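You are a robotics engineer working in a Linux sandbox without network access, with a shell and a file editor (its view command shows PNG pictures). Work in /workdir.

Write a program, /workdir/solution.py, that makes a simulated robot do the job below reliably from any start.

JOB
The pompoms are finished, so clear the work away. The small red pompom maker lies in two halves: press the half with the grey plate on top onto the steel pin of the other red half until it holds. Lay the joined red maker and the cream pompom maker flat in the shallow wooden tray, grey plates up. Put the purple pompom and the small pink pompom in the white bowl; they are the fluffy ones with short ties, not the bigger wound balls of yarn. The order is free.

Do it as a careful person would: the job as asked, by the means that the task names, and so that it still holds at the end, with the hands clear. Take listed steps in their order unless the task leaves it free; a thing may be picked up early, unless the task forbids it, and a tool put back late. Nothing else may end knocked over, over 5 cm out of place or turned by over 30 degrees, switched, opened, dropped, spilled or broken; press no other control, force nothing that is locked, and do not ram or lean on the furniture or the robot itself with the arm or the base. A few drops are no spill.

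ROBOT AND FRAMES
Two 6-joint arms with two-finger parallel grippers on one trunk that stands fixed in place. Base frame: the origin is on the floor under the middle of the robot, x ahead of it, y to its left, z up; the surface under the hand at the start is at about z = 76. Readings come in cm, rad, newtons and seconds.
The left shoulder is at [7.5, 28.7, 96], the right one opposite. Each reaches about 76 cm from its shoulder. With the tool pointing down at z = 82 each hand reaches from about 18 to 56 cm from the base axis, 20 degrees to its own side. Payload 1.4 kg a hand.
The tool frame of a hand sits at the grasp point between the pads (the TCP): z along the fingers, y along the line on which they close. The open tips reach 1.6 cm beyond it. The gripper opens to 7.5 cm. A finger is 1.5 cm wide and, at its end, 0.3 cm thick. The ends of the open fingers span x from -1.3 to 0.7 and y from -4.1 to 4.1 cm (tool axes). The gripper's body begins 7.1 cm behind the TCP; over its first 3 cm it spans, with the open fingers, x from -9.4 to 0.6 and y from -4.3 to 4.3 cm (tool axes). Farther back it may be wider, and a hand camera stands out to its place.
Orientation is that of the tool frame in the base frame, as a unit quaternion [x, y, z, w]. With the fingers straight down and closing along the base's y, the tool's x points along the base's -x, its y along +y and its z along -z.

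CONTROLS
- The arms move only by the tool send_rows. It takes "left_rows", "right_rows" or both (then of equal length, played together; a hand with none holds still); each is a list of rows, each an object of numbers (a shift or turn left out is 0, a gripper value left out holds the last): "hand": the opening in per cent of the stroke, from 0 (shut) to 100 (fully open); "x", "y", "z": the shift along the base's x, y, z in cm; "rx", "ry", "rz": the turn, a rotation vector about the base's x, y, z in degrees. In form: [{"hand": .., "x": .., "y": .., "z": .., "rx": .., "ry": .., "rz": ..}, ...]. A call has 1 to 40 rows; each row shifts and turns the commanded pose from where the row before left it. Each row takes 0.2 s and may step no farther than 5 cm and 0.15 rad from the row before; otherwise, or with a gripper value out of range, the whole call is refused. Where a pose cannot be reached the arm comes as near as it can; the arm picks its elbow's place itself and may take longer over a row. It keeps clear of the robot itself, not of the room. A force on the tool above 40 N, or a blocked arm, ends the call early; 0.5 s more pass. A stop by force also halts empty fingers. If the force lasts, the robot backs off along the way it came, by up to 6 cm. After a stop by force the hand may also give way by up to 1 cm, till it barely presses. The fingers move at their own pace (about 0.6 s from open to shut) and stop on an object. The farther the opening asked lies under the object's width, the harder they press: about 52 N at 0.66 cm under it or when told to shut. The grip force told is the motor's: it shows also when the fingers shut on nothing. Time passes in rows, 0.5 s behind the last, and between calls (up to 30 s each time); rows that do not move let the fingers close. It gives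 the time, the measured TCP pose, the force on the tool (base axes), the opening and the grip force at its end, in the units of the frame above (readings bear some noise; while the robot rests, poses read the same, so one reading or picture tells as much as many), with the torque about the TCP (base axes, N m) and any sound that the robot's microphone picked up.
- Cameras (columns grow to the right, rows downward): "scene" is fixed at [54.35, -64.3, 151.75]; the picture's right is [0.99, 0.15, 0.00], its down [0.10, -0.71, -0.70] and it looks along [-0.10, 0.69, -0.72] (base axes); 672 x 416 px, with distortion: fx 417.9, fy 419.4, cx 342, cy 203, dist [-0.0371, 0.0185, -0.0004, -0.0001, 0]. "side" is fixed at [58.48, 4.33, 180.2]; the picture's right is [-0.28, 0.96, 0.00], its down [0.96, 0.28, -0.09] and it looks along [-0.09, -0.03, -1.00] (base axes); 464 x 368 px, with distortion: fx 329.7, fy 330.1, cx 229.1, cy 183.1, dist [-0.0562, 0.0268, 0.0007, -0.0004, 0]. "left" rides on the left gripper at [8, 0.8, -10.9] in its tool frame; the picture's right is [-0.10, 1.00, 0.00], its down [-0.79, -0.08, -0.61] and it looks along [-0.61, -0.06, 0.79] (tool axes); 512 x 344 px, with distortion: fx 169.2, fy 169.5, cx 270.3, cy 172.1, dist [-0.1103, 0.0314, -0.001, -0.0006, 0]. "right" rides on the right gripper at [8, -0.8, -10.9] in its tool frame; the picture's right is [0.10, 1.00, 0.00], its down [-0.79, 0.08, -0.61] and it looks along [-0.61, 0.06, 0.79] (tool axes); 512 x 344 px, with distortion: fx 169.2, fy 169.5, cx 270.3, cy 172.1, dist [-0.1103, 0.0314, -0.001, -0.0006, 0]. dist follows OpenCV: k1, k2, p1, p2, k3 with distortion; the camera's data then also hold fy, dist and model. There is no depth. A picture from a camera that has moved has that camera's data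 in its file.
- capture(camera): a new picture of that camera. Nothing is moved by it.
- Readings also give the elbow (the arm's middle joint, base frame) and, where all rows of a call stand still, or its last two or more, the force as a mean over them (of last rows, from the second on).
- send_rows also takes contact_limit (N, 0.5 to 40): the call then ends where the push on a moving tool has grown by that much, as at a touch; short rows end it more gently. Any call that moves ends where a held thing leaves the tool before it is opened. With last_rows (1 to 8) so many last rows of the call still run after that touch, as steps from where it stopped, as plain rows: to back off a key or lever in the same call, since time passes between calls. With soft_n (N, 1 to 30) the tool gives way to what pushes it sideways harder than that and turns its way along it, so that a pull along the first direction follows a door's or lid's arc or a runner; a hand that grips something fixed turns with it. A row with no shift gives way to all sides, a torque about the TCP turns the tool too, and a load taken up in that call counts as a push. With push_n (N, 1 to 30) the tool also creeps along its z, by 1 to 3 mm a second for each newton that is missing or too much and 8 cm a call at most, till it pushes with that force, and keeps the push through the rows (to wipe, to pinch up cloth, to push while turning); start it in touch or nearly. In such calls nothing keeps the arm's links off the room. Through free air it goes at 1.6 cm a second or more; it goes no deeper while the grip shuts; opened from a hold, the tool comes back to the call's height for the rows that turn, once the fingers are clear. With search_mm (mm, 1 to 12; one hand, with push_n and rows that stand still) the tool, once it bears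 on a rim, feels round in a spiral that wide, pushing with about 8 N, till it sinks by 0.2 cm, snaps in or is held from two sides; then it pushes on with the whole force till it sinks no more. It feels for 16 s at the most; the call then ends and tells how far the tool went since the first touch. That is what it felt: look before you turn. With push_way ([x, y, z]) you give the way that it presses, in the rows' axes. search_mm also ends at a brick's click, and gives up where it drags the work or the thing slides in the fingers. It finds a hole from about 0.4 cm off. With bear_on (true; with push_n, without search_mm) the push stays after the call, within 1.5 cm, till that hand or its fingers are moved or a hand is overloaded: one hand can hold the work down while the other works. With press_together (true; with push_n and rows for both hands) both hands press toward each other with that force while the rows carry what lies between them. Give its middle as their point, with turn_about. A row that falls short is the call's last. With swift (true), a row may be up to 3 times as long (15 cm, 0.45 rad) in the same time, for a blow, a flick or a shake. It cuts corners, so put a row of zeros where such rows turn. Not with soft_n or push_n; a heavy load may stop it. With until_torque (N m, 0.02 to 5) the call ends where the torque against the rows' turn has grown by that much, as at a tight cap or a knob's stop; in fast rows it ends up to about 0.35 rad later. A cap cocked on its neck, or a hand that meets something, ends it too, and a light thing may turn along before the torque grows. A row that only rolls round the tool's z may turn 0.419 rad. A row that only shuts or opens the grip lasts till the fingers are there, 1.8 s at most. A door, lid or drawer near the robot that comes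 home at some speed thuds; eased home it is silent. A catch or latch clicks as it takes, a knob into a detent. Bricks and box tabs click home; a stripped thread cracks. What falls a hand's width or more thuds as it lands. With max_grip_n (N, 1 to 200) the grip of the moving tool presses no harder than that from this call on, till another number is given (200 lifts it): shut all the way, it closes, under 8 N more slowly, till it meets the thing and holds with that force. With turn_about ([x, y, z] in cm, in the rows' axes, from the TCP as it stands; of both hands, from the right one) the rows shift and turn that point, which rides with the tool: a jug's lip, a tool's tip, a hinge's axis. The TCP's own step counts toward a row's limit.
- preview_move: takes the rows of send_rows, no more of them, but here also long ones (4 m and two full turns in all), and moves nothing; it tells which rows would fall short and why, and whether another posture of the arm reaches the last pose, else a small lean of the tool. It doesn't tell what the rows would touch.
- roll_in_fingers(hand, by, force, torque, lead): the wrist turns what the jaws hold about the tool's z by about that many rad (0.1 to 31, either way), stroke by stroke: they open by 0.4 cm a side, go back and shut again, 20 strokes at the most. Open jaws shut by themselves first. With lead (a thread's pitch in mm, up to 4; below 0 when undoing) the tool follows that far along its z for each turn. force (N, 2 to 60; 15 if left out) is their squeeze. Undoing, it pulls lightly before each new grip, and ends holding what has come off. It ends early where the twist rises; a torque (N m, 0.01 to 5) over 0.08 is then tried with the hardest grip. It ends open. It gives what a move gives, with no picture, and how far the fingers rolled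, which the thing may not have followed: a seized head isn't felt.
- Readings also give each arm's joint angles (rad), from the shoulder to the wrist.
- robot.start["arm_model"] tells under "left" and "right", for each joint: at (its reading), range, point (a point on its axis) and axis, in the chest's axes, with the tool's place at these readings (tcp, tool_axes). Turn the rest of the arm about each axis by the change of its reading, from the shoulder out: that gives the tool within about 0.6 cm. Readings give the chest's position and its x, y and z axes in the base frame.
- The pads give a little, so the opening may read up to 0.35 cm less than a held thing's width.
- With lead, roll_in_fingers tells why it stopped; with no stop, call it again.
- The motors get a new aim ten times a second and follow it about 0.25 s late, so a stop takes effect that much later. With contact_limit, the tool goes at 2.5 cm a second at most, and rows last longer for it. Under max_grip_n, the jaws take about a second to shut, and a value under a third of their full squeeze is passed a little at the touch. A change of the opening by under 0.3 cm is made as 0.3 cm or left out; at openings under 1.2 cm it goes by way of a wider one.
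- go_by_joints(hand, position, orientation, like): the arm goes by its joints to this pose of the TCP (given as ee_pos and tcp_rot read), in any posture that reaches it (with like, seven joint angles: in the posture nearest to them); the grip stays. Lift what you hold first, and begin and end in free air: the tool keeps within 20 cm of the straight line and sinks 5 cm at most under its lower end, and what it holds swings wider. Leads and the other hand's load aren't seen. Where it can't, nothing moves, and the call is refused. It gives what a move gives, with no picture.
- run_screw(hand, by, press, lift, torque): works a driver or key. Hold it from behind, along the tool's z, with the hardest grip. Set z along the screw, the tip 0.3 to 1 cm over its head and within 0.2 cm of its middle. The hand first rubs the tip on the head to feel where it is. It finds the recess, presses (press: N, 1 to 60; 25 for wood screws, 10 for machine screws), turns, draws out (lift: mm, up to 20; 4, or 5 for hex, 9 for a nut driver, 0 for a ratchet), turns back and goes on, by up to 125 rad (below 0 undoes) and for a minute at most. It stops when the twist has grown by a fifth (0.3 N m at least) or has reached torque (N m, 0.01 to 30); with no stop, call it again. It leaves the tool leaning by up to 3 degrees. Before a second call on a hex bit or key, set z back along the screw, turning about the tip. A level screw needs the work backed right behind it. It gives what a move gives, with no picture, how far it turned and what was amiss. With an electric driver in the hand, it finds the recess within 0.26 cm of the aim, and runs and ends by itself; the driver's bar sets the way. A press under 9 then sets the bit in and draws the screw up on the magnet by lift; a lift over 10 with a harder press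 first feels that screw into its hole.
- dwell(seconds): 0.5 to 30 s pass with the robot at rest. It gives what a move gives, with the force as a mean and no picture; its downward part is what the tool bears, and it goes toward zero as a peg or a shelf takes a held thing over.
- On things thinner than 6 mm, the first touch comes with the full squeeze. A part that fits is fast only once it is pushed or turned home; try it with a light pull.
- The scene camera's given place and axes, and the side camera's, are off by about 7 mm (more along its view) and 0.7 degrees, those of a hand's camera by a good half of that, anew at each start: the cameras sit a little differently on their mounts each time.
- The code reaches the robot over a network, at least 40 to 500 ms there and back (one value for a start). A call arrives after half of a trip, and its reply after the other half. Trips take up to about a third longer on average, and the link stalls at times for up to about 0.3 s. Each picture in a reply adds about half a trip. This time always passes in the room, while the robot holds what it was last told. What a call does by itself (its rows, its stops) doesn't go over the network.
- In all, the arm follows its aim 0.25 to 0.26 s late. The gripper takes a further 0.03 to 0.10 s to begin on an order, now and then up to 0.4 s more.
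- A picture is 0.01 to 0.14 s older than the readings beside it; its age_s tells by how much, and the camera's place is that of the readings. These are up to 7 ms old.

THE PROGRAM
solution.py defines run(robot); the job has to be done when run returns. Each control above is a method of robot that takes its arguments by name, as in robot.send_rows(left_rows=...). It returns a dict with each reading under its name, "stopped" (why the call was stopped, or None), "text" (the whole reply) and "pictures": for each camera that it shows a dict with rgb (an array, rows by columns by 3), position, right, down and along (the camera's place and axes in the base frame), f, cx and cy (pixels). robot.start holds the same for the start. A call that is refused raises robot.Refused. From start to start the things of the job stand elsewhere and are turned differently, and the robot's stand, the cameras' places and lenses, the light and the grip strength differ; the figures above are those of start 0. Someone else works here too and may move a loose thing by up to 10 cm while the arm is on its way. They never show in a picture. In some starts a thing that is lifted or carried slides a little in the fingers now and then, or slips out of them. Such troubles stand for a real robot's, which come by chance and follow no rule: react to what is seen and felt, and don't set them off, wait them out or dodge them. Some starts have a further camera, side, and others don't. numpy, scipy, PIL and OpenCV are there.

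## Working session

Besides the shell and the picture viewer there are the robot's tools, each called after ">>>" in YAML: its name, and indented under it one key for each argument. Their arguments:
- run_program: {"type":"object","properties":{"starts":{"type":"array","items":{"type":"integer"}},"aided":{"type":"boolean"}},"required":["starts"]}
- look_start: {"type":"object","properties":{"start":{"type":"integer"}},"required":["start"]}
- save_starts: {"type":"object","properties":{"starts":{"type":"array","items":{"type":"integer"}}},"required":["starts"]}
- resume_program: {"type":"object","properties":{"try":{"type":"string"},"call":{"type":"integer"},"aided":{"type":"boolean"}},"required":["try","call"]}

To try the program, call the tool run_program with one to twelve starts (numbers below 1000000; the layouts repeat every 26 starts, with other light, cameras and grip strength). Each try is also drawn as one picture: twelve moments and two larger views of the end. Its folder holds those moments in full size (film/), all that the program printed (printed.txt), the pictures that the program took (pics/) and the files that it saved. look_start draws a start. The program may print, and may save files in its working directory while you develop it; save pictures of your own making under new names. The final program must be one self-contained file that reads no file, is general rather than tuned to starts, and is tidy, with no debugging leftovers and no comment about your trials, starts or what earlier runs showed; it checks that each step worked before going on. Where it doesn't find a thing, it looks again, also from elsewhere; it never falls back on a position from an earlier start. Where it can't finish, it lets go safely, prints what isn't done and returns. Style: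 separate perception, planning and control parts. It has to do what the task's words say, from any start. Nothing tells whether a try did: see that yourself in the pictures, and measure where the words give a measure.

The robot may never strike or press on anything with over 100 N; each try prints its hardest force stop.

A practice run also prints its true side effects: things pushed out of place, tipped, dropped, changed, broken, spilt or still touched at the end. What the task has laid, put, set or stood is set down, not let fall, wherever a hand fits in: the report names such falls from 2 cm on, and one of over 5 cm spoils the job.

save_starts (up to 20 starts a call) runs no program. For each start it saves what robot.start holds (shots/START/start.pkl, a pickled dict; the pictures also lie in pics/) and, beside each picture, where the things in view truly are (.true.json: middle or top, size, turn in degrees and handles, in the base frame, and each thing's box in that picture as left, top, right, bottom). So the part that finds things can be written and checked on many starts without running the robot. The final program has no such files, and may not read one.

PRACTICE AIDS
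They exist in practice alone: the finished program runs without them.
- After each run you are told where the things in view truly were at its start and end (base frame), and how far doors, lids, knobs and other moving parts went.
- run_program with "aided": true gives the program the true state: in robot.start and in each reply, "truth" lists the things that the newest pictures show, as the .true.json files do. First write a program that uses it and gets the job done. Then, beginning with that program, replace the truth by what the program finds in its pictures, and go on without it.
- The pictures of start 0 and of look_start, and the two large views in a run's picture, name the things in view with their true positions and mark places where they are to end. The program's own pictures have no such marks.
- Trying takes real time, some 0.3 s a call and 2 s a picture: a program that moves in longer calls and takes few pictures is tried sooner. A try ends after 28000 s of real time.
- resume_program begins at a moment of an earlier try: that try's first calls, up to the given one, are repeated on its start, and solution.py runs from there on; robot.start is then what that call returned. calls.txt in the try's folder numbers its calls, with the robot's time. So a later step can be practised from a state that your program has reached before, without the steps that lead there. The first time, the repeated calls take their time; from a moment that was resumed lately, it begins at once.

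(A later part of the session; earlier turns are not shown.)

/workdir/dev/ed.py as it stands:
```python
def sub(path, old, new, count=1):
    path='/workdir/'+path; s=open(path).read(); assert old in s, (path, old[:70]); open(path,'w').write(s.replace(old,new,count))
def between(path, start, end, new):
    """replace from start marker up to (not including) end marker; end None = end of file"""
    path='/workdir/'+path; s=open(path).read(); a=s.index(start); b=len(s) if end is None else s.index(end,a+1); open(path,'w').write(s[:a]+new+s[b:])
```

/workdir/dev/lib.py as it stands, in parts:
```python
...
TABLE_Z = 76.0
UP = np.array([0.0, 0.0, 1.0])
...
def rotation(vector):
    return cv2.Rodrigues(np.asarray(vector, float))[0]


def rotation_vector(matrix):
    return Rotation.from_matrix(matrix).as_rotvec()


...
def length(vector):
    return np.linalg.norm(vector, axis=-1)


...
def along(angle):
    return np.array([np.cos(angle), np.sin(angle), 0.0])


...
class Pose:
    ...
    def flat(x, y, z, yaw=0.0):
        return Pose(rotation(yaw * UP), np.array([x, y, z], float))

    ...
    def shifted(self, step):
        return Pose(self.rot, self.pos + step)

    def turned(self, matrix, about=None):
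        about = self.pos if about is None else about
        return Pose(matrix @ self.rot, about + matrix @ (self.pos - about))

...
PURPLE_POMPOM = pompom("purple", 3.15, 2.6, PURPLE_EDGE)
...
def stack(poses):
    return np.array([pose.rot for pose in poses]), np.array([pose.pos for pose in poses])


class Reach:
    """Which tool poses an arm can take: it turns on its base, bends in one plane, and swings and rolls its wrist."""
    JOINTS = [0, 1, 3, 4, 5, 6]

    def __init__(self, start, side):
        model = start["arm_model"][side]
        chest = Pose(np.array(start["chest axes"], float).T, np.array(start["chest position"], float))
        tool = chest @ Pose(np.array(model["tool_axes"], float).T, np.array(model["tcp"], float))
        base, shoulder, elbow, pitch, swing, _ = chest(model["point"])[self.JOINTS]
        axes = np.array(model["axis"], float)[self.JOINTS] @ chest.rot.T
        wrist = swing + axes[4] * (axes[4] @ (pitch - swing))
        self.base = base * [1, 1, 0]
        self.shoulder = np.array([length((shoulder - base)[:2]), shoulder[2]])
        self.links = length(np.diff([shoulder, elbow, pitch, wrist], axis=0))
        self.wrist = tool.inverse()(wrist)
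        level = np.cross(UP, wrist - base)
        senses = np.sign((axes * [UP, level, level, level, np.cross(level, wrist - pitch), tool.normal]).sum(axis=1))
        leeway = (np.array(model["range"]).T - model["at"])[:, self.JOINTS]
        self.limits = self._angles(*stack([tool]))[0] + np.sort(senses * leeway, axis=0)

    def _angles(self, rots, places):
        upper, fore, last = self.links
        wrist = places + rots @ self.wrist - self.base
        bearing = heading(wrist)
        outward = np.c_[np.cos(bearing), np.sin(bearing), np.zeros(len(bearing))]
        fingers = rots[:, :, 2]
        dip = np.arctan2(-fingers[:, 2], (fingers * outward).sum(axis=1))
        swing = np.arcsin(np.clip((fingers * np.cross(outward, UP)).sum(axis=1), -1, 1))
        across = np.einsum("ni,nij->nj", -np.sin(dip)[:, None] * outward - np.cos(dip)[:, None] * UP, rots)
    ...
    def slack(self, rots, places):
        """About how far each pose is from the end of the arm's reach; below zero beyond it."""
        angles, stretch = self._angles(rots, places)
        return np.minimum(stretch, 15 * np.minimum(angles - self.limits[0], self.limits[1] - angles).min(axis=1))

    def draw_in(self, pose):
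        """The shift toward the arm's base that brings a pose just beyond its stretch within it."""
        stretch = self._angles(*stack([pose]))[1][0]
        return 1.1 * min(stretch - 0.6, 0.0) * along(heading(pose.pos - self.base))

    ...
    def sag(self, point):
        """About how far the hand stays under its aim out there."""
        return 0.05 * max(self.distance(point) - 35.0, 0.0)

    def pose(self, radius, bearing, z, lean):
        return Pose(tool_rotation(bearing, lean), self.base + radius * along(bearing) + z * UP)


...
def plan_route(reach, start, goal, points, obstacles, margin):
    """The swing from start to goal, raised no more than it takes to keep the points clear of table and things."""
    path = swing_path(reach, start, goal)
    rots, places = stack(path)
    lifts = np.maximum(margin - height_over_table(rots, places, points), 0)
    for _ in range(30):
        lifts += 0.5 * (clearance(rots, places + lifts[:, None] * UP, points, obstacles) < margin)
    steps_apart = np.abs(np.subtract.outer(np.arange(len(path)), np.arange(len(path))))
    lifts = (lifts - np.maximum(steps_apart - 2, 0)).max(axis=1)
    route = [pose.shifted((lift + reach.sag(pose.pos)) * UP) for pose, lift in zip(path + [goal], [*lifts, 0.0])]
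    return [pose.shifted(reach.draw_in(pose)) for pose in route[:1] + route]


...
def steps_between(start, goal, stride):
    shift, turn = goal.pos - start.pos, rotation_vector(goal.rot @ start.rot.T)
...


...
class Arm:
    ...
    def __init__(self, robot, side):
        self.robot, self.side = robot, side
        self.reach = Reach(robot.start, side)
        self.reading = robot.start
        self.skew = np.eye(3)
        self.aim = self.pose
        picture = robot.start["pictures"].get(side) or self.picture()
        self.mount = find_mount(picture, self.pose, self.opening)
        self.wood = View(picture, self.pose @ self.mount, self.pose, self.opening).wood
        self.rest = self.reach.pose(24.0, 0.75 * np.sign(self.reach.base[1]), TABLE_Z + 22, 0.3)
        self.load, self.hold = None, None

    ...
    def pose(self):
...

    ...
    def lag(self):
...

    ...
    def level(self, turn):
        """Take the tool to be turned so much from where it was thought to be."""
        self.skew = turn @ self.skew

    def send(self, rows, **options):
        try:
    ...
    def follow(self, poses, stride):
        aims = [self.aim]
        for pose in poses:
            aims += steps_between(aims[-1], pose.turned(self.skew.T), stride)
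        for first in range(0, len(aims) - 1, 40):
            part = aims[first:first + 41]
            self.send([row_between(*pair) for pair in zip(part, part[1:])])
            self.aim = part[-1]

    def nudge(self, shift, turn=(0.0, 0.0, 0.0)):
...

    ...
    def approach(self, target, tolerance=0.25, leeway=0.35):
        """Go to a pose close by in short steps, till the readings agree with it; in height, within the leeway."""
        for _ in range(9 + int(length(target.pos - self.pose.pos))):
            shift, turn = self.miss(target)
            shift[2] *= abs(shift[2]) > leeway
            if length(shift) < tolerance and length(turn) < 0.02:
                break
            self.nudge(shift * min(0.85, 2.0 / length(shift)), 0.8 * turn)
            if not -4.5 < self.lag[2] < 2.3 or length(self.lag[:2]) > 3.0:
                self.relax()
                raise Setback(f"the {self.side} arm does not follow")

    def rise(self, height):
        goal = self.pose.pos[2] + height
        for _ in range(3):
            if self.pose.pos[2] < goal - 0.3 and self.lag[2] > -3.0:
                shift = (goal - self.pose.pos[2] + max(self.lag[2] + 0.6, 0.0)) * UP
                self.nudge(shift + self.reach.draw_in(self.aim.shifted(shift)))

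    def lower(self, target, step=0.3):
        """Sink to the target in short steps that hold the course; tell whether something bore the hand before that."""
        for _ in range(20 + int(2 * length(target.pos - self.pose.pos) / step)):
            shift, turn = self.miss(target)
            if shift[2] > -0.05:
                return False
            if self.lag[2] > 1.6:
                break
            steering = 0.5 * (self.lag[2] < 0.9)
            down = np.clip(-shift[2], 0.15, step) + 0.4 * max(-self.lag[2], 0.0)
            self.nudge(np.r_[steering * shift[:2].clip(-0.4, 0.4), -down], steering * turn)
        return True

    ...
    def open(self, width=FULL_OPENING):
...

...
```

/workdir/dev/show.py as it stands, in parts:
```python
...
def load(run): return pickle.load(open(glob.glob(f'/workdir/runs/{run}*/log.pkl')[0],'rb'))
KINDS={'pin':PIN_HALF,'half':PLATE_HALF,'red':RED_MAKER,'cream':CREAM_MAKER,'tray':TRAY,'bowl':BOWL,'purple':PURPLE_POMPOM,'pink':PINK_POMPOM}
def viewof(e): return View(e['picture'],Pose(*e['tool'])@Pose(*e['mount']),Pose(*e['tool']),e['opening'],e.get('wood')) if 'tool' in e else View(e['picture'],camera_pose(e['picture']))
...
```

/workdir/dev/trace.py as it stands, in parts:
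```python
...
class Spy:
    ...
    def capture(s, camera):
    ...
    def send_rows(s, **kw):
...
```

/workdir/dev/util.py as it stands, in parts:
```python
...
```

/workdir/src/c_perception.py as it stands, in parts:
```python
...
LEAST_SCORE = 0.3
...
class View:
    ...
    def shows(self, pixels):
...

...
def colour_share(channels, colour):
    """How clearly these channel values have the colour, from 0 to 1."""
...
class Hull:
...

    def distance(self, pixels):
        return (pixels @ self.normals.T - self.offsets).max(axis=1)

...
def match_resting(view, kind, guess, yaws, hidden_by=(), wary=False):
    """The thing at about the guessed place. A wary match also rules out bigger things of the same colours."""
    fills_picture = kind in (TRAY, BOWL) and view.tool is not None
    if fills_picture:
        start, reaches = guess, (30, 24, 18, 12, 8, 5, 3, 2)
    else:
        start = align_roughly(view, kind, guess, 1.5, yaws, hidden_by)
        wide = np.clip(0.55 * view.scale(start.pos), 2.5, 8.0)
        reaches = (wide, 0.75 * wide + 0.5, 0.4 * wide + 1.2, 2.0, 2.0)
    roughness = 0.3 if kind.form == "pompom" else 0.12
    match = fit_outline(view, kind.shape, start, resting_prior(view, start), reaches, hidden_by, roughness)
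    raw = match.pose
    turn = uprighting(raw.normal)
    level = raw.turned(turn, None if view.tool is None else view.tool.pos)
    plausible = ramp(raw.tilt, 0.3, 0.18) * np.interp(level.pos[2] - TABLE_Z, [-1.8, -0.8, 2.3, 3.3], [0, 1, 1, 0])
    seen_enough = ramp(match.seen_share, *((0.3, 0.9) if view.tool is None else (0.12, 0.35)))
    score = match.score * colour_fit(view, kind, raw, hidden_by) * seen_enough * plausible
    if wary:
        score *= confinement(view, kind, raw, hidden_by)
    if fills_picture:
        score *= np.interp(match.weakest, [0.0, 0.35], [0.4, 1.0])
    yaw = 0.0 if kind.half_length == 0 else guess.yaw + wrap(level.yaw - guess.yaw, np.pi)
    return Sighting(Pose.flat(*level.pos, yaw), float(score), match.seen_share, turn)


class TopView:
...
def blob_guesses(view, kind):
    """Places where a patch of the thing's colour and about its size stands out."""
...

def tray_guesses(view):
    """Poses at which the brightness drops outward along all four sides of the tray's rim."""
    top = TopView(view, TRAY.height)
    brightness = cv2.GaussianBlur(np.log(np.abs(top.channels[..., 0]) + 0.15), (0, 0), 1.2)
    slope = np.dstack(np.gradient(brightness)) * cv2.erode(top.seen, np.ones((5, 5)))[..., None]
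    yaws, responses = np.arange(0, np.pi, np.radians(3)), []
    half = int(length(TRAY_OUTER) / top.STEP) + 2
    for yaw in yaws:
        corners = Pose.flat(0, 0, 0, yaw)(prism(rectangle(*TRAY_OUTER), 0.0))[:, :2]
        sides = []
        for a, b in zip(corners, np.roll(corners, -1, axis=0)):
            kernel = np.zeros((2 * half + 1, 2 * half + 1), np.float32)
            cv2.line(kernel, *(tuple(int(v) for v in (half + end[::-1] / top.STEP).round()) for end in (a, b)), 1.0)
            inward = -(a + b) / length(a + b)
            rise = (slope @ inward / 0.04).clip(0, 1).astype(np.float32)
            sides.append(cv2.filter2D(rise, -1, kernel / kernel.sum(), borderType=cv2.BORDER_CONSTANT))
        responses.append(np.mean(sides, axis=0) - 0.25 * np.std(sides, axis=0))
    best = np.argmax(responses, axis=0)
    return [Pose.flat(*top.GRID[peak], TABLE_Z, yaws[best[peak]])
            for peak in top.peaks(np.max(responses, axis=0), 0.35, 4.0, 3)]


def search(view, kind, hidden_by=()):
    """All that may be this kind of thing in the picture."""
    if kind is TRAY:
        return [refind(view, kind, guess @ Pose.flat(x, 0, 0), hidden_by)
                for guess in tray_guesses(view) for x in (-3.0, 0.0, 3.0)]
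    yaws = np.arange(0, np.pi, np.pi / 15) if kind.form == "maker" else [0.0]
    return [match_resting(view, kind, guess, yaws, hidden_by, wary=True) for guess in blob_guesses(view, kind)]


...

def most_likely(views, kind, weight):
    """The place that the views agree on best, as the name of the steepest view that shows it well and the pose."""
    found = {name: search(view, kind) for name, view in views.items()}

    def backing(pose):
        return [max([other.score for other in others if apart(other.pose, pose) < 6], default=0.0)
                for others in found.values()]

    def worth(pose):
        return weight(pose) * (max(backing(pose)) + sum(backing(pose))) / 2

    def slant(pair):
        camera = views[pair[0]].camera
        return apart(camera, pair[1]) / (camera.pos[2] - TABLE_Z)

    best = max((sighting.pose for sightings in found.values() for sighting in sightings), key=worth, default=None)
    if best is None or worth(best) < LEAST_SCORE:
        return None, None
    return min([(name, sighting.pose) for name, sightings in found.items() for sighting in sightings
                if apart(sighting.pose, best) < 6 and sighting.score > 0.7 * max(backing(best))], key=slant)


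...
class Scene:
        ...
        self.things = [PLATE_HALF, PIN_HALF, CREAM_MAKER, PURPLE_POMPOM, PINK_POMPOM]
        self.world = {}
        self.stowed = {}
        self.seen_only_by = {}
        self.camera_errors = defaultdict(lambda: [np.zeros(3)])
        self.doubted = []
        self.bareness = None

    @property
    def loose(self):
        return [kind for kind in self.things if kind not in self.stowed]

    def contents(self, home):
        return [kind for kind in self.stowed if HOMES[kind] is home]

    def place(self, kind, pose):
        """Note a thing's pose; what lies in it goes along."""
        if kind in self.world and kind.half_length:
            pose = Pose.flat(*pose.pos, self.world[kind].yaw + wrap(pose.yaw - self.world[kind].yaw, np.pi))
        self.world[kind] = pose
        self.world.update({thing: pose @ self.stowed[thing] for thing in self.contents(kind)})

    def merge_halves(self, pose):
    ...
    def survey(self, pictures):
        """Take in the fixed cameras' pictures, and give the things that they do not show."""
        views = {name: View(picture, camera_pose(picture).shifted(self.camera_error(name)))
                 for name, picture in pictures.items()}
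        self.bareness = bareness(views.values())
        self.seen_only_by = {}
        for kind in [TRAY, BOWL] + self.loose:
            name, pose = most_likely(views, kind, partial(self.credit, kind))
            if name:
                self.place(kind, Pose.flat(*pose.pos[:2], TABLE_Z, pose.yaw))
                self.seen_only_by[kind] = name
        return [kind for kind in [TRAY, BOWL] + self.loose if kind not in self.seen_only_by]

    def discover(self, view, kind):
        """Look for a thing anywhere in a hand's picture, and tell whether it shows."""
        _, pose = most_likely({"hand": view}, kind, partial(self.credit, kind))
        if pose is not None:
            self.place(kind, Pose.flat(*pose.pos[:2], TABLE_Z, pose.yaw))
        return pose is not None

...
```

View /workdir/v/s.png

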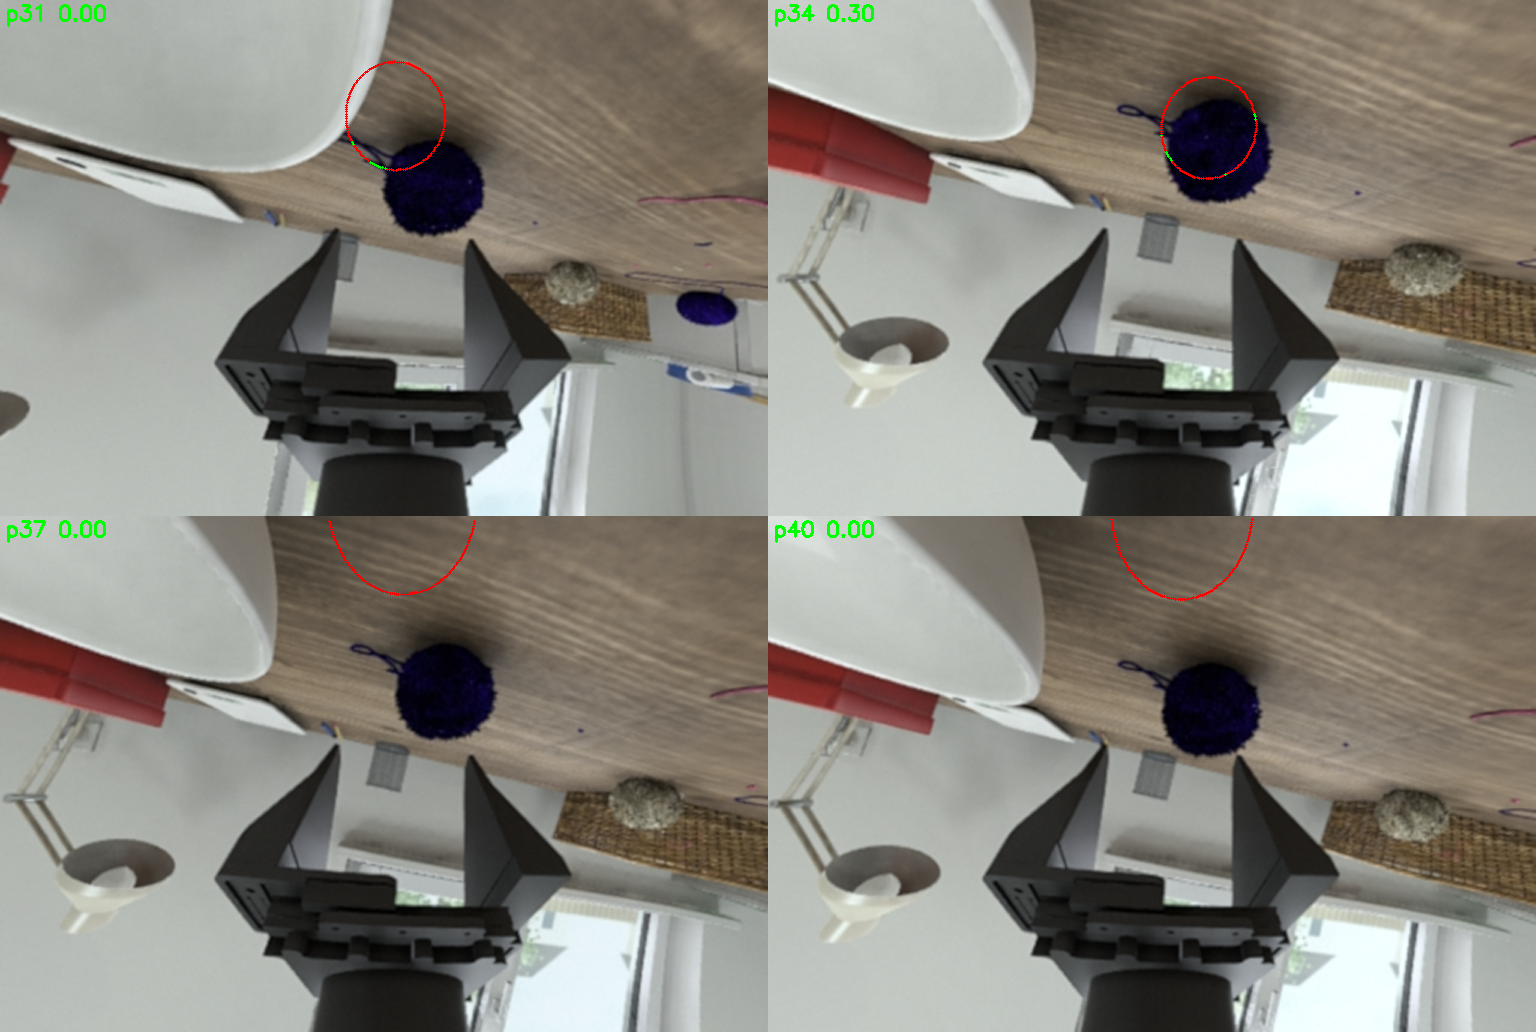

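```bash
cd /workdir/dev && cat > t26.py <<'EOF'
import glob,re,numpy as np,sys
import cv2
pts=[]
for run in sorted(glob.glob('/workdir/runs/'+sys.argv[1])):
    prev=None; seq=[]
    def flush():
        if len(seq)>3:
            S=np.array([s[1:] for s in seq]); 
            # lags at steps followed by further real descent (>0.5 cm later on)
            free=[S[i] for i in range(len(S)) if S[i,1]-S[-1,1]>0.6]
            if free: F=np.array(free); pts.append((run.split('/')[-1],seq[0][0],F[0,0],F[:,2].max(),S[-1,2]))
    for l in open(run+'/moves.txt'):
        m=re.match(r'(\d+) (\w) (\S+) pos \[(.*?)\] lag \[(.*?)\]',l)
        what=m[3]; p=np.array(m[4].split(),float); lag=np.array(m[5].split(),float)
        if what!=prev: flush(); seq=[]
        if what.startswith('lower'): seq.append((what,np.hypot(p[0]-7.5,p[1]-(28.7 if m[2]=='l' else -28.7)),p[2],lag[2]))
        prev=what
for lo in range(20,70,5):
    v=sorted(round(p[3],2) for p in pts if lo<=p[2]<lo+5 and p[1]=='lower<take'); w=sorted(round(p[3],2) for p in pts if lo<=p[2]<lo+5 and p[1]=='lower<put')
    print(lo,'take',len(v),np.median(v) if v else '',[float(x) for x in v[-4:]],'put',len(w),np.median(w) if w else '',[float(x) for x in w[-4:]])
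EOF
python3 t26.py '01[123]*'; python3 - <<'EOF'
import json
for t in json.load(open('/workdir/shots/0/pics/000_side.true.json')) if True else []:
    if isinstance(t,dict): print(t['name'],t.get('size'),t.get('centre',t.get('top')))
EOF
```

```text
20 take 0  [] put 2 0.265 [0.19, 0.34]
25 take 2 0.25 [0.21, 0.29] put 9 0.41 [0.42, 0.43, 0.44, 0.45]
30 take 3 0.38 [0.28, 0.38, 0.99] put 7 0.32 [0.32, 0.35, 0.35, 1.08]
35 take 47 0.63 [1.18, 1.18, 1.21, 1.29] put 34 0.64 [1.15, 1.21, 1.24, 1.41]
40 take 4 0.55 [-0.04, 0.54, 0.56, 1.2] put 10 0.55 [0.62, 0.64, 0.83, 0.97]
45 take 2 0.685 [0.39, 0.98] put 18 0.58 [0.76, 0.84, 0.85, 1.25]
50 take 12 0.735 [0.74, 0.82, 0.98, 1.24] put 13 0.71 [0.9, 0.92, 1.01, 1.37]
55 take 12 0.95 [1.09, 1.12, 1.19, 1.2] put 10 0.7949999999999999 [0.84, 0.97, 1.28, 1.46]
60 take 23 1.03 [1.31, 1.36, 1.36, 1.6] put 9 0.99 [1.05, 1.06, 1.22, 1.32]
65 take 9 1.1 [1.11, 1.27, 1.33, 1.5] put 2 0.9199999999999999 [0.88, 0.96]
```

```bash
cd /workdir && sed -n '/^22[0-9] \|^23[0-9] /p' runs/013_start13/moves.txt | cut -c1-200; grep -n "^74[0-9] " runs/013_start10/moves.txt | cut -c1-200; ls shots/0 shots/0/pics
```

```text
221 r open pos [ 23.84 -46.52  97.85] lag [ 0.26 -0.17 -0.15] [-0.2 -0.   0. ] F [2.4, -1.8, 1.0] w 7.5 0.0 t 202.0
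222 r travel<hover_over pos [69.67 -5.81 88.17] lag [-0.07 -0.02 -0.2 ] [ 0.2 -0.2 -0.2] F [-1.8, -0.5, -0.5] w 7.5 0.0 t 304.0
224 r relax<recover pos [69.55 -5.92 87.62] lag [-0.12 -0.11 -0.55] [-0.2  0.7  0.2] F [-4.5, -2.9, -0.8] w 7.5 0.0 t 305.2
224 r open pos [69.55 -5.92 87.62] lag [-0.12 -0.11 -0.55] [-0.2  0.7  0.2] F [-4.5, -2.9, -0.8] w 7.5 0.0 t 305.2
225 l relax<recover pos [23.88 46.53 98.09] lag [-0.05 -0.04  0.  ] [-0.3  0.1  0.1] F [0.2, -1.0, -2.3] w 7.5 0.0 t 306.1
225 l open pos [23.88 46.53 98.09] lag [-0.05 -0.04  0.  ] [-0.3  0.1  0.1] F [0.2, -1.0, -2.3] w 7.5 0.0 t 306.1
226 r travel<park pos [ 23.83 -46.55  97.86] lag [ 0.25 -0.2  -0.14] [-0.2 -0.1  0.1] F [2.3, -1.8, 1.3] w 7.5 0.1 t 313.8
228 r open pos [ 23.83 -46.55  97.86] lag [ 0.25 -0.2  -0.14] [-0.2 -0.1  0.1] F [2.3, -1.8, 1.3] w 7.5 0.1 t 313.8
229 r travel<hover_over pos [68.92 -5.72 87.83] lag [-0.52 -0.11 -1.16] [-0.3  1.2  0.2] F [-7.2, -3.6, -2.8] w 7.5 0.1 t 329.1
231 r approach<take pos [70.72 -4.54 88.29] lag [-0.03  0.24  0.56] [ 0.2 -0.6  0. ] F [7.7, 2.8, 0.6] w 7.5 0.0 t 331.2
232 r approach<take pos [71.25 -4.34 86.12] lag [0.11 0.22 0.34] [ 0.6 -1.  -0. ] F [-14.2, -5.7, 0.6] w 7.5 0.1 t 332.3
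233 r approach<take pos [70.81 -4.52 84.55] lag [-0.34 -0.04 -0.79] [-0.1  0.7 -0.3] F [-28.6, -12.1, -2.3] w 7.5 0.0 t 333.2
235 r relax<recover pos [69.52 -4.95 81.06] lag [-0.76 -0.46 -2.72] [-1.4  3.4 -0.1] F [14.7, 6.1, -2.8] w 7.5 0.1 t 334.9
235 r open pos [69.52 -4.95 81.06] lag [-0.76 -0.46 -2.72] [-1.4  3.4 -0.1] F [14.7, 6.1, -2.8] w 7.5 0.1 t 334.9
236 r rise<recover pos [68.95 -5.18 90.9 ] lag [ 0.07 -0.13 -0.88] [-0.4  0.8  0. ] F [3.8, 1.6, -2.2] w 7.5 0.0 t 337.1
236 r open pos [68.95 -5.18 90.9 ] lag [ 0.07 -0.13 -0.88] [-0.4  0.8  0. ] F [3.8, 1.6, -2.2] w 7.5 0.0 t 337.1
237 l relax<recover pos [23.86 46.57 98.1 ] lag [-0.02  0.04  0.01] [ 0.2 -0.   0.1] F [1.5, 0.6, 1.2] w 7.5 0.2 t 338.0
237 l open pos [23.86 46.57 98.1 ] lag [-0.02  0.04  0.01] [ 0.2 -0.   0.1] F [1.5, 0.6, 1.2] w 7.5 0.2 t 338.0
238 r travel<park pos [ 23.81 -46.69  98.08] lag [ 0.23 -0.34  0.08] [-0.3  0.4  0.3] F [2.8, -0.9, 1.5] w 7.5 0.0 t 345.5
639:742 r lower<take pos [52.92 13.07 81.08] lag [-0.13 -0.07  1.27] [ 0.7 -0.1 -0.3] F [-5.0, -3.0, 1.5] w 7.51 0.1 t 1030.9
640:743 r lower<take pos [52.95 13.08 80.83] lag [-0.1  -0.06  1.32] [ 0.8 -0.2 -0.4] F [-1.9, -2.2, 0.5] w 7.51 0.0 t 1031.7
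641:744 r lower<take pos [53.01 13.09 80.57] lag [-0.04 -0.05  1.36] [ 0.8 -0.2 -0.4] F [5.9, 4.6, 1.8] w 7.51 0.1 t 1032.6
642:745 r lower<take pos [53.   13.11 80.43] lag [-0.05 -0.03  1.52] [ 0.9 -0.3 -0.3] F [-0.6, 0.6, 1.8] w 7.51 0.0 t 1033.4
643:746 r lower<take pos [52.91 13.06 79.99] lag [-0.14 -0.08  1.38] [ 0.8 -0.2 -0.4] F [-4.2, -3.2, 2.1] w 7.51 0.0 t 1034.2
644:747 r lower<take pos [53.   13.14 79.92] lag [-0.05 -0.    1.61] [ 0.9 -0.3 -0.3] F [-0.1, -0.5, 1.2] w 7.51 0.0 t 1035.0
645:748 r relax<take pos [52.42 12.61 79.12] lag [-0.58 -0.53 -0.8 ] [-0.7  1.1 -0.3] F [4.9, 4.5, -1.9] w 7.51 0.1 t 1036.1
shots/0:
pics
start.pkl

shots/0/pics:
000_left.json
000_left.png
000_left.true.json
000_right.json
000_right.png
000_right.true.json
000_scene.json
000_scene.png
000_scene.true.json
000_side.json
000_side.png
000_side.true.json
```

```bash
cd /workdir/dev && python3 - <<'EOF'
from ed import *
# --- reach with learned pitch, clamped aims
sub('src/d_planning.py','''    """Which tool poses an arm can take: it turns on its base, bends in one plane, and swings and rolls its wrist."""
''','''    """Which tool poses an arm can take: it turns on its base, bends in one plane, and swings and rolls its wrist.

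    In that plane the tool is truly pitched a few degrees from its readings; pitches holds what was seen of that.
    """
''')
sub('src/d_planning.py','''        self.limits = self._angles(*stack([tool]))[0] + np.sort(senses * leeway, axis=0)
''','''        self.limits = self._angles(*stack([tool]))[0] + np.sort(senses * leeway, axis=0)
        self.pitches = []

    def pitch_axis(self, point):
        return np.cross(UP, point - self.base) / self.distance(point)[..., None]

    def skew(self, point):
        """The turn that is to be expected, at this point or at these, from the tool's reading to its true pose."""
        return Rotation.from_rotvec(np.mean(self.pitches or [0.0]) * self.pitch_axis(point)).as_matrix()
''')
sub('src/d_planning.py','''        angles, stretch = self._angles(rots, places)
        return np.minimum(stretch''','''        angles, stretch = self._angles(self.skew(places).transpose(0, 2, 1) @ rots, places)
        return np.minimum(stretch''')
between('src/d_planning.py','    def draw_in(self, pose):','    def distance(self','''    def confine(self, aim):
        """Draw a commanded pose back from the stop of the wrist and from the arm's full stretch."""
        for _ in range(3):
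            (angles,), (stretch,) = self._angles(*stack([aim]))
            overbent = max(angles[3] - self.limits[1, 3] + 0.03, 0.0)
            aim = aim.turned(rotation(-overbent * self.pitch_axis(aim.pos)))
            aim = aim.shifted(min(stretch - 0.6, 0.0) * along(angles[0]))
        return aim

''')
sub('src/d_planning.py','''    return [pose.shifted(reach.draw_in(pose)) for pose in route[:1] + route]''','''    return route[:1] + route''')
sub('src/e_control.py','''steps_between(aims[-1], pose.turned(self.skew.T), stride)''','''steps_between(aims[-1], self.reach.confine(pose.turned(self.skew.T)), stride)''')
sub('src/e_control.py','''                shift = (goal - self.pose.pos[2] + max(self.lag[2] + 0.6, 0.0)) * UP
                self.nudge(shift + self.reach.draw_in(self.aim.shifted(shift)))
''','''                self.nudge((goal - self.pose.pos[2] + max(self.lag[2] + 0.6, 0.0)) * UP)
''')
sub('src/e_control.py','''        self.skew = turn @ self.skew
''','''        self.skew = turn @ self.skew
        self.reach.pitches.append(rotation_vector(self.skew) @ self.reach.pitch_axis(self.pose.pos))
''')
sub('src/e_control.py','''        self.skew = np.eye(3)
        points = hand''','''        self.skew = self.reach.skew(goal.pos)
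        points = hand''')
sub('src/e_control.py','''    @property
    def opening(self):''','''    @property
    def push(self):
        """How far the aim lies under the hand, less what the joints' friction adds to that far out."""
        return self.lag[2] - 0.6 * self.reach.sag(self.pose.pos)

    @property
    def opening(self):''')
sub('src/e_control.py','''if not -4.5 < self.lag[2] < 2.3 or''','''if self.push > 2.3 or self.lag[2] < -4.5 or''')
sub('src/e_control.py','''            if self.lag[2] > 1.6:
                break
            steering = 0.5 * (self.lag[2] < 0.9)''','''            if self.push > 1.6:
                break
            steering = 0.5 * (self.push < 0.9)''')
# --- perception
sub('src/c_perception.py','[-1.8, -0.8, 2.3, 3.3]','[-3.3, -2.3, 2.8, 3.8]')
sub('src/c_perception.py','''def tray_guesses(view):''','''def ball_guesses(view, kind):
    """Places of round patches of a pompom's colour, each as far from the camera as its size tells."""
    patches = (colour_share(cv2.blur(view.channels, (5, 5)), kind.swatches[0][0]) > 0.4).astype(np.uint8) & view.free
    patches = cv2.morphologyEx(patches, cv2.MORPH_OPEN, cv2.getStructuringElement(cv2.MORPH_ELLIPSE, (9, 9)))
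    guesses = []
    for contour in cv2.findContours(patches, cv2.RETR_EXTERNAL, cv2.CHAIN_APPROX_NONE)[0]:
        rim = contour[:, 0][view.shows(contour + np.array([[3, 0], [-3, 0], [0, 3], [0, -3]])).all(axis=1)]
        if len(rim) > 30:
            rays = view.rays(rim)
            axis = np.linalg.lstsq(rays, length(rays), rcond=None)[0]
            middle = view.camera.pos + axis * kind.radius / np.sqrt(max(axis @ axis - 1, 1e-4))
            guesses.append(Pose.flat(*(middle - kind.middle)))
    return [guess for guess in guesses if abs(guess.pos[2] - TABLE_Z) < 5]


def tray_guesses(view):''')
sub('src/c_perception.py','''    return [match_resting(view, kind, guess, yaws, hidden_by, wary=True) for guess in blob_guesses(view, kind)]''','''    guesses = blob_guesses(view, kind) + (ball_guesses(view, kind) if kind.form == "pompom" and view.tool else [])
    return [match_resting(view, kind, guess, yaws, hidden_by, wary=True) for guess in guesses]''')
sub('src/c_perception.py','def most_likely(views, kind, weight):','def most_likely(views, kind, weight, least):')
sub('src/c_perception.py','worth(best) < LEAST_SCORE','worth(best) < least')
sub('src/c_perception.py','most_likely(views, kind, partial(self.credit, kind))','most_likely(views, kind, partial(self.credit, kind), LEAST_SCORE)')
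sub('src/c_perception.py','most_likely({"hand": view}, kind, partial(self.credit, kind))','most_likely({"hand": view}, kind, partial(self.credit, kind), kind.least_score)')
EOF
grep -n "most_likely\|draw_in" *.py | grep -v lib.py; ./build.sh dev/trace.py
cat > t27.py <<'EOF'
"""ball guesses on all logged hand pictures with truth"""
from show import *
import glob
n=0
for run in sys.argv[1:]:
    L=load(run)
    for i,e in enumerate(L):
        if 'tool' not in e or e['load']: continue
        v=None
        for k in ('purple','pink'):
            t=e['truth'].get(k)
            if not t: continue
            c=np.array(t.get('centre',t.get('top'))); tool=Pose(*e['tool'])
            if length((c-tool.pos)[:2])>6 or c[2]>79.2: continue
            v=v or viewof(e); kind=KINDS[k]
            g=ball_guesses(v,kind); ms=[match_resting(v,kind,x,[0.0],wary=True) for x in g]
            print(run,i,k,'h %.0f'%(tool.pos[2]-76),[( (x.pos-[*c[:2],76]).round(1).tolist(), round(m.score,2),(m.pose.pos-[*c[:2],76]).round(1).tolist()) for x,m in zip(g,ms)])
EOF
python3 t27.py 013_start13 013_start11 013_start14
```

```text
013_start13 31 purple h 12 [([2.6, 2.4, 4.5], 0.0, [1.7, 1.5, 3.8])]
013_start13 34 purple h 12 [([1.9, 2.2, 2.0], 0.94, [0.3, 1.6, 2.1])]
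013_start13 37 purple h 14 []
013_start13 40 purple h 15 []
013_start13 43 purple h 13 [([0.5, 1.8, 2.0], 0.94, [-0.2, 1.2, 2.0])]
013_start13 44 purple h 11 [([1.0, 2.1, 1.8], 0.94, [0.1, 1.7, 1.9])]
013_start13 45 purple h 11 [([0.9, 2.1, 1.7], 0.95, [0.6, 2.0, 2.0])]
013_start13 51 pink h 11 [([-0.4, -0.3, 0.8], 0.97, [-0.6, -0.2, 0.9])]
013_start13 52 pink h 7 [([-0.3, -0.4, 0.3], 0.93, [-0.4, -0.3, 0.5])]
013_start13 57 pink h 11 [([-1.0, 1.9, 1.3], 0.96, [-0.9, 1.8, 1.1])]
013_start13 58 pink h 8 [([-1.2, 2.0, 0.8], 0.95, [-1.2, 2.0, 0.9])]
013_start13 59 pink h 7 [([-1.2, 2.0, 0.7], 0.95, [-1.3, 1.9, 0.9])]
013_start11 29 purple h 13 [([0.2, 1.8, 1.8], 0.95, [-0.8, 1.0, 1.8])]
013_start11 30 purple h 10 [([0.4, 1.8, 1.4], 0.93, [-0.4, 1.4, 1.7])]
013_start11 36 pink h 11 [([-0.5, 0.1, 0.0], 0.95, [-0.7, 0.1, 0.4])]
013_start11 37 pink h 6 [([-0.1, 0.1, -0.6], 0.93, [-0.5, 0.0, -0.1])]
013_start11 38 pink h 7 [([-0.1, 0.2, -0.5], 0.93, [-0.6, 0.0, -0.1])]
013_start11 43 pink h 12 [([-0.7, 1.7, 1.7], 0.95, [-0.8, 1.5, 1.7])]
013_start11 44 pink h 8 [([-1.0, 1.4, 1.3], 0.91, [-1.1, 1.3, 1.4])]
013_start11 45 pink h 8 [([-1.0, 1.4, 1.3], 0.94, [-1.1, 1.4, 1.5])]
013_start14 30 purple h 13 [([6.8, 67.1, 2.7], 0.9, [5.7, 62.4, 0.4]), ([-0.1, -0.1, 0.7], 0.93, [-0.3, -0.1, 0.8])]
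013_start14 31 purple h 9 [([6.6, 66.7, 2.5], 0.88, [5.7, 62.7, 0.4]), ([0.1, 0.1, 0.3], 0.92, [-0.1, -0.1, 0.5])]
013_start14 37 pink h 12 [([-0.3, -0.5, 1.1], 0.92, [-0.4, -0.5, 1.0])]
013_start14 38 pink h 7 [([-0.1, -0.1, 0.4], 0.86, [-0.3, -0.2, 0.5])]
013_start14 39 pink h 7 [([-0.1, -0.1, 0.5], 0.88, [-0.3, -0.2, 0.6])]
```

```bash
cd /workdir/dev && cat > t28.py <<'EOF'
from show import *
L=load(sys.argv[1])
for i in map(int,sys.argv[2:]):
    e=L[i]; v=viewof(e); tool=Pose(*e['tool']); t=e['truth']['purple']; c=np.array(t['centre'])
    kind=PURPLE_POMPOM
    patches = (colour_share(cv2.blur(v.channels, (5, 5)), 'purple') > 0.4).astype(np.uint8) & v.free
    patches = cv2.morphologyEx(patches, cv2.MORPH_OPEN, cv2.getStructuringElement(cv2.MORPH_ELLIPSE, (9, 9)))
    ct=max(cv2.findContours(patches, cv2.RETR_EXTERNAL, cv2.CHAIN_APPROX_NONE)[0],key=len)[:,0]
    rays=v.rays(ct); axis = np.linalg.lstsq(rays, length(rays), rcond=None)[0]; m=v.camera.pos + axis * kind.radius / np.sqrt(max(axis @ axis - 1, 1e-4))
    print(i,e['camera'],e['call'],'tool',tool.pos,'lean %.0f'%np.degrees(np.arccos(-tool.rot[2,2])),'cam',v.camera.pos,'given',e['picture']['position'],'age',e['picture'].get('age_s'),'ball',m,'true',c,'dist seen %.1f expected %.1f'%(length(m-v.camera.pos),length(c-v.camera.pos)))
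EOF
python3 t28.py 013_start13 31 34 37 40 43 44 45; grep "travel<hover" ../runs/013_start13/moves.txt | cut -c1-170
```

```text
31 right 223 tool [69.67 -5.81 88.17] lean 53 cam [56.8  -9.93 87.96] given [ 56.54 -10.12  87.93] age 0.04 ball [73.46 -2.82 83.12] true [70.9 -5.2 78.6] dist seen 18.7 expected 17.6
34 right 230 tool [68.92 -5.72 87.83] lean 55 cam [55.44 -6.47 87.25] given [55.45 -6.46 87.69] age 0.026 ball [72.78 -2.99 80.6 ] true [70.9 -5.2 78.6] dist seen 18.9 expected 17.8
37 right 242 tool [69.78 -4.95 90.45] lean 57 cam [56.33 -5.69 89.28] given [56.39 -5.65 90.07] age 0.044 ball [75.36 -2.08 84.85] true [70.9 -5.2 78.6] dist seen 19.9 expected 18.1
40 right 249 tool [69.9  -4.77 90.65] lean 58 cam [56.46 -5.51 89.36] given [56.34 -5.6  89.63] age 0.023 ball [76.77 -1.57 86.26] true [70.9 -5.2 78.6] dist seen 20.9 expected 18.0
43 right 256 tool [69.35 -5.53 88.59] lean 54 cam [56.51 -9.72 88.08] given [56.51 -9.65 88.26] age 0.047 ball [71.43 -3.43 80.57] true [70.9 -5.2 78.6] dist seen 17.9 expected 17.8
44 right 259 tool [70.5  -4.11 86.68] lean 56 cam [57.68 -8.3  85.8 ] given [57.59 -8.33 86.12] age 0.022 ball [71.88 -3.08 80.38] true [70.9 -5.2 78.6] dist seen 16.1 expected 15.4
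45 right 262 tool [70.27 -3.69 86.91] lean 56 cam [57.43 -7.82 86.05] given [57.35 -7.83 86.39] age 0.026 ball [71.82 -3.08 80.32] true [70.9 -5.2 78.6] dist seen 16.2 expected 15.6
5 r travel<hover_over pos [ 45.87 -17.39  86.8 ] lag [0.07 0.08 0.61] [ 0.9 -0.5 -0.6] F [0.0, 0.5, 1.9] w 7.5 0.0 t 27.0
105 r travel<hover_over pos [ 39.39 -13.35  86.22] lag [-0.05  0.    0.05] [ 0.4  0.  -0.6] F [-4.3, -3.2, -0.7] w 7.48 0.0 t 140.8
163 l travel<hover_over pos [61.19  2.75 87.71] lag [0.21 0.13 0.64] [-0.2 -0.6  0.7] F [-9.2, 2.2, -1.7] w 7.5 0.2 t 227.2
222 r travel<hover_over pos [69.67 -5.81 88.17] lag [-0.07 -0.02 -0.2 ] [ 0.2 -0.2 -0.2] F [-1.8, -0.5, -0.5] w 7.5 0.0 t 304.0
229 r travel<hover_over pos [68.92 -5.72 87.83] lag [-0.52 -0.11 -1.16] [-0.3  1.2  0.2] F [-7.2, -3.6, -2.8] w 7.5 0.1 t 329.1
241 r travel<hover_over pos [69.78 -4.95 90.45] lag [ 0.27 -0.03  1.44] [ 0.5 -1.2  0.3] F [-14.2, -7.5, -2.1] w 7.5 0.0 t 360.1
248 r travel<hover_over pos [69.9  -4.77 90.65] lag [0.39 0.14 1.64] [ 0.8 -1.7  0.3] F [-14.6, -7.7, -0.4] w 7.5 0.0 t 385.0
255 r travel<hover_over pos [69.35 -5.53 88.59] lag [-0.25 -0.38 -0.41] [-0.8  1.4  0.2] F [10.2, 4.4, 0.0] w 7.5 0.1 t 409.6
319 l travel<hover_over pos [57.59 15.95 87.31] lag [0.02 0.05 0.53] [-0.4 -0.4  0.2] F [-9.1, 2.8, -1.0] w 7.5 0.1 t 493.9
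364 r travel<hover_over pos [35.78 -1.95 86.8 ] lag [ 0.16 -0.29  0.5 ] [-0.1 -0.3  0.7] F [-3.3, -3.1, -0.7] w 7.49 0.0 t 560.3
```

```bash
cd /workdir && sed -n '240,250p' runs/013_start13/calls.txt | cut -c1-200; cat > solution.py <<'EOF'
import numpy as np
def show(r):
    print({k: r[k] for k in ('time_s','right_ee_pos','right_tcp_rot','right_joint angles','right_elbow','right_contact_force')})
def run(robot):
    show(robot.start)
    for c in ('right','scene','side'):
        p=robot.capture(camera=c)['pictures'][c]; print(c,p['position'])
    show(robot.dwell(seconds=2))
    print(robot.capture(camera='right')['pictures']['right']['position'])
    for k in range(3):
        r=robot.send_rows(right_rows=[{'x':-0.7,'y':-0.25}]); show(r)
        print(robot.capture(camera='right')['pictures']['right']['position'])
EOF
```

```text
240 345.9 s capture
241 360.1 s send_rows
242 360.3 s capture
243 361.6 s send_rows
244 362.4 s send_rows
245 370.2 s send_rows
246 370.4 s capture
247 370.6 s capture
248 385.0 s send_rows
249 385.2 s capture
250 386.4 s send_rows
```

>>> resume_program:
  try: "013_start13"
  call: 248
  aided: true

```text
start 13: the program ran to its end; ended at 392 s after 11 calls; force stops 1, the hardest at 40 N; side effects: none; picture: runs/014_start13/film.png
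truly, at the start (base frame, cm): pompom maker middle [37.6, -3.6, 76.8], turned 134.0 degrees; wooden tray top [37.8, 13.5, 76.3], turned 11.0 degrees; pompom middle [70.9, -5.2, 78.6]; bowl top [59.0, -19.0, 76.8], turned 100.0 degrees; pompom middle [58.3, 15.0, 78.0]; wooden tray middle [37.8, 13.5, 77.5], turned 11.0 degrees; red second lower arch middle [37.4, -4.3, 77.1], turned to 0.0 degrees (shut 0.0, open 180.0); red first lower arch middle [37.8, -2.9, 77.1], turned to 0.0 degrees (shut 0.0, open 180.0); pompom maker half middle [46.0, -17.0, 76.8], turned -90.0 degrees; red first upper arch middle [45.3, -17.4, 76.5], turned to 0.0 degrees (shut 0.0, open 180.0); red second upper arch middle [46.7, -16.7, 76.5], turned to 0.0 degrees (shut 0.0, open 180.0); cereal bowl middle [59.0, -19.0, 79.4], turned 100.0 degrees; cream first upper arch middle [60.9, 0.7, 78.1], turned to 0.0 degrees (shut 0.0, open 180.0); pompom maker half middle [62.0, 1.0, 78.5], turned -90.0 degrees; cream first lower arch middle [60.9, 0.7, 77.2], turned to 0.0 degrees (shut 0.0, open 180.0); cream second upper arch middle [63.1, 1.3, 78.1], turned to 0.0 degrees (shut 0.0, open 180.0)
truly, at the end (base frame, cm): pompom maker middle [31.9, 11.1, 77.2], turned -22.0 degrees; wooden tray top [37.8, 13.5, 76.3], turned 11.0 degrees; pompom middle [70.9, -5.2, 78.6]; bowl top [59.0, -19.0, 76.8], turned 100.0 degrees; pompom middle [58.3, 15.0, 78.0]; pompom hanging loop middle [72.5, -10.1, 76.5]; short pompom tie middle [75.5, -5.6, 76.3]; long pompom tie middle [75.9, -5.6, 76.5]; cereal bowl middle [59.0, -19.0, 79.4], turned 100.0 degrees; pompom tie middle [63.0, 12.3, 76.4]; cream second upper arch middle [45.8, 14.2, 78.5], turned to 0.0 degrees (shut 0.0, open 180.0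); cream second lower arch middle [45.8, 14.2, 77.6], turned to 0.0 degrees (shut 0.0, open 180.0); pompom maker half middle [44.7, 14.3, 78.9], turned -109.0 degrees; cream first upper arch middle [43.6, 14.3, 78.5], turned to 0.0 degrees (shut 0.0, open 180.0); cream first lower arch middle [43.6, 14.3, 77.6], turned to 0.0 degrees (shut 0.0, open 180.0); yarn snippet middle [67.0, 25.0, 76.1], turned 4.0 degrees
truly, parts that move: red second lower arch turns from 0 (shut) to 180 (open) degrees: 0 at the start, 0 to 0 on the way, 0 at the end; red first lower arch turns from 0 (shut) to 180 (open) degrees: 0 at the start, 0 to 0 on the way, 0 at the end; red first upper arch turns from 0 (shut) to 180 (open) degrees: 0 at the start, 0 to 0 on the way, 0 at the end; red second upper arch turns from 0 (shut) to 180 (open) degrees: 0 at the start, 0 to 0 on the way, 0 at the end; cream first upper arch turns from 0 (shut) to 180 (open) degrees: 0 at the start, 0 to 0 on the way, 0 at the end; cream first lower arch turns from 0 (shut) to 180 (open) degrees: 0 at the start, 0 to 0 on the way, 0 at the end; cream second upper arch turns from 0 (shut) to 180 (open) degrees: 0 at the start, 0 to 0 on the way, 0 at the end; orange first upper arch turns from 0 (shut) to 180 (open) degrees: 0 at the start, 0 to 0 on the way, 0 at the end
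{'time_s': 385.0, 'right_ee_pos': [69.9, -4.77, 90.66], 'right_tcp_rot': [0.001, 0.876, 0.007, 0.483], 'right_joint angles': [0.447, 1.204, 0.0, 0.525, 0.449, 1.934, 0.258], 'right_elbow': [29.99, -18.52, 105.39], 'right_contact_force': [-14.0, -7.1, -0.8]}
right [56.35 -5.61 89.62]
scene [ 59.2  -60.43 151.07]
side [ 64.58  30.26 211.75]
{'time_s': 388.4, 'right_ee_pos': [69.71, -4.97, 90.17], 'right_tcp_rot': [0.001, 0.88, 0.003, 0.476], 'right_joint angles': [0.447, 1.21, 0.0, 0.524, 0.464, 1.936, 0.258], 'right_elbow': [30.11, -18.5, 105.31], 'right_contact_force': [-11.6, -5.6, -0.6]}
[56.17 -5.71 89.39]
{'time_s': 389.8, 'right_ee_pos': [68.37, -5.58, 87.04], 'right_tcp_rot': [-0.007, 0.894, -0.011, 0.447], 'right_joint angles': [0.447, 1.185, 0.0, 0.653, 0.431, 1.937, 0.258], 'right_elbow': [29.88, -18.6, 105.9], 'right_contact_force': [15.6, 7.3, -1.3]}
[55.23 -6.1  87.98]
{'time_s': 390.9, 'right_ee_pos': [68.17, -5.62, 88.23], 'right_tcp_rot': [-0.004, 0.888, -0.005, 0.46], 'right_joint angles': [0.447, 1.114, 0.0, 0.763, 0.358, 1.937, 0.26], 'right_elbow': [29.2, -18.88, 107.58], 'right_contact_force': [14.1, 7.4, 0.8]}
[54.69 -6.32 88.02]
{'time_s': 392.0, 'right_ee_pos': [67.4, -5.94, 88.12], 'right_tcp_rot': [-0.004, 0.888, -0.006, 0.459], 'right_joint angles': [0.449, 1.061, 0.0, 0.869, 0.309, 1.939, 0.26], 'right_elbow': [28.59, -19.09, 108.9], 'right_contact_force': [10.9, 5.4, 0.6]}
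[53.82 -6.7  87.88]
```

```bash
cd /workdir && ls runs/014_start13/pics | head -30; python3 - <<'EOF'
import cv2,glob,numpy as np
fs=sorted(glob.glob('/workdir/runs/014_start13/pics/*.png'))
r=[f for f in fs if 'right' in f][-5:]; s=[f for f in fs if 'scene' in f][-1]
print(r,s)
ims=[cv2.resize(cv2.imread(f),(512,344)) for f in r]
sc=cv2.imread(s); ims.append(cv2.resize(sc[60:260,300:598],(512,344),interpolation=cv2.INTER_CUBIC))
cv2.imwrite('/workdir/v/s.png',np.vstack([np.hstack(ims[:3]),np.hstack(ims[3:])]))
EOF
```

```text
286_right.json
286_right.png
287_scene.json
287_scene.png
288_side.json
288_side.png
290_right.json
290_right.png
292_right.json
292_right.png
294_right.json
294_right.png
296_right.json
296_right.png
['/workdir/runs/014_start13/pics/286_right.png', '/workdir/runs/014_start13/pics/290_right.png', '/workdir/runs/014_start13/pics/292_right.png', '/workdir/runs/014_start13/pics/294_right.png', '/workdir/runs/014_start13/pics/296_right.png'] /workdir/runs/014_start13/pics/287_scene.png
```

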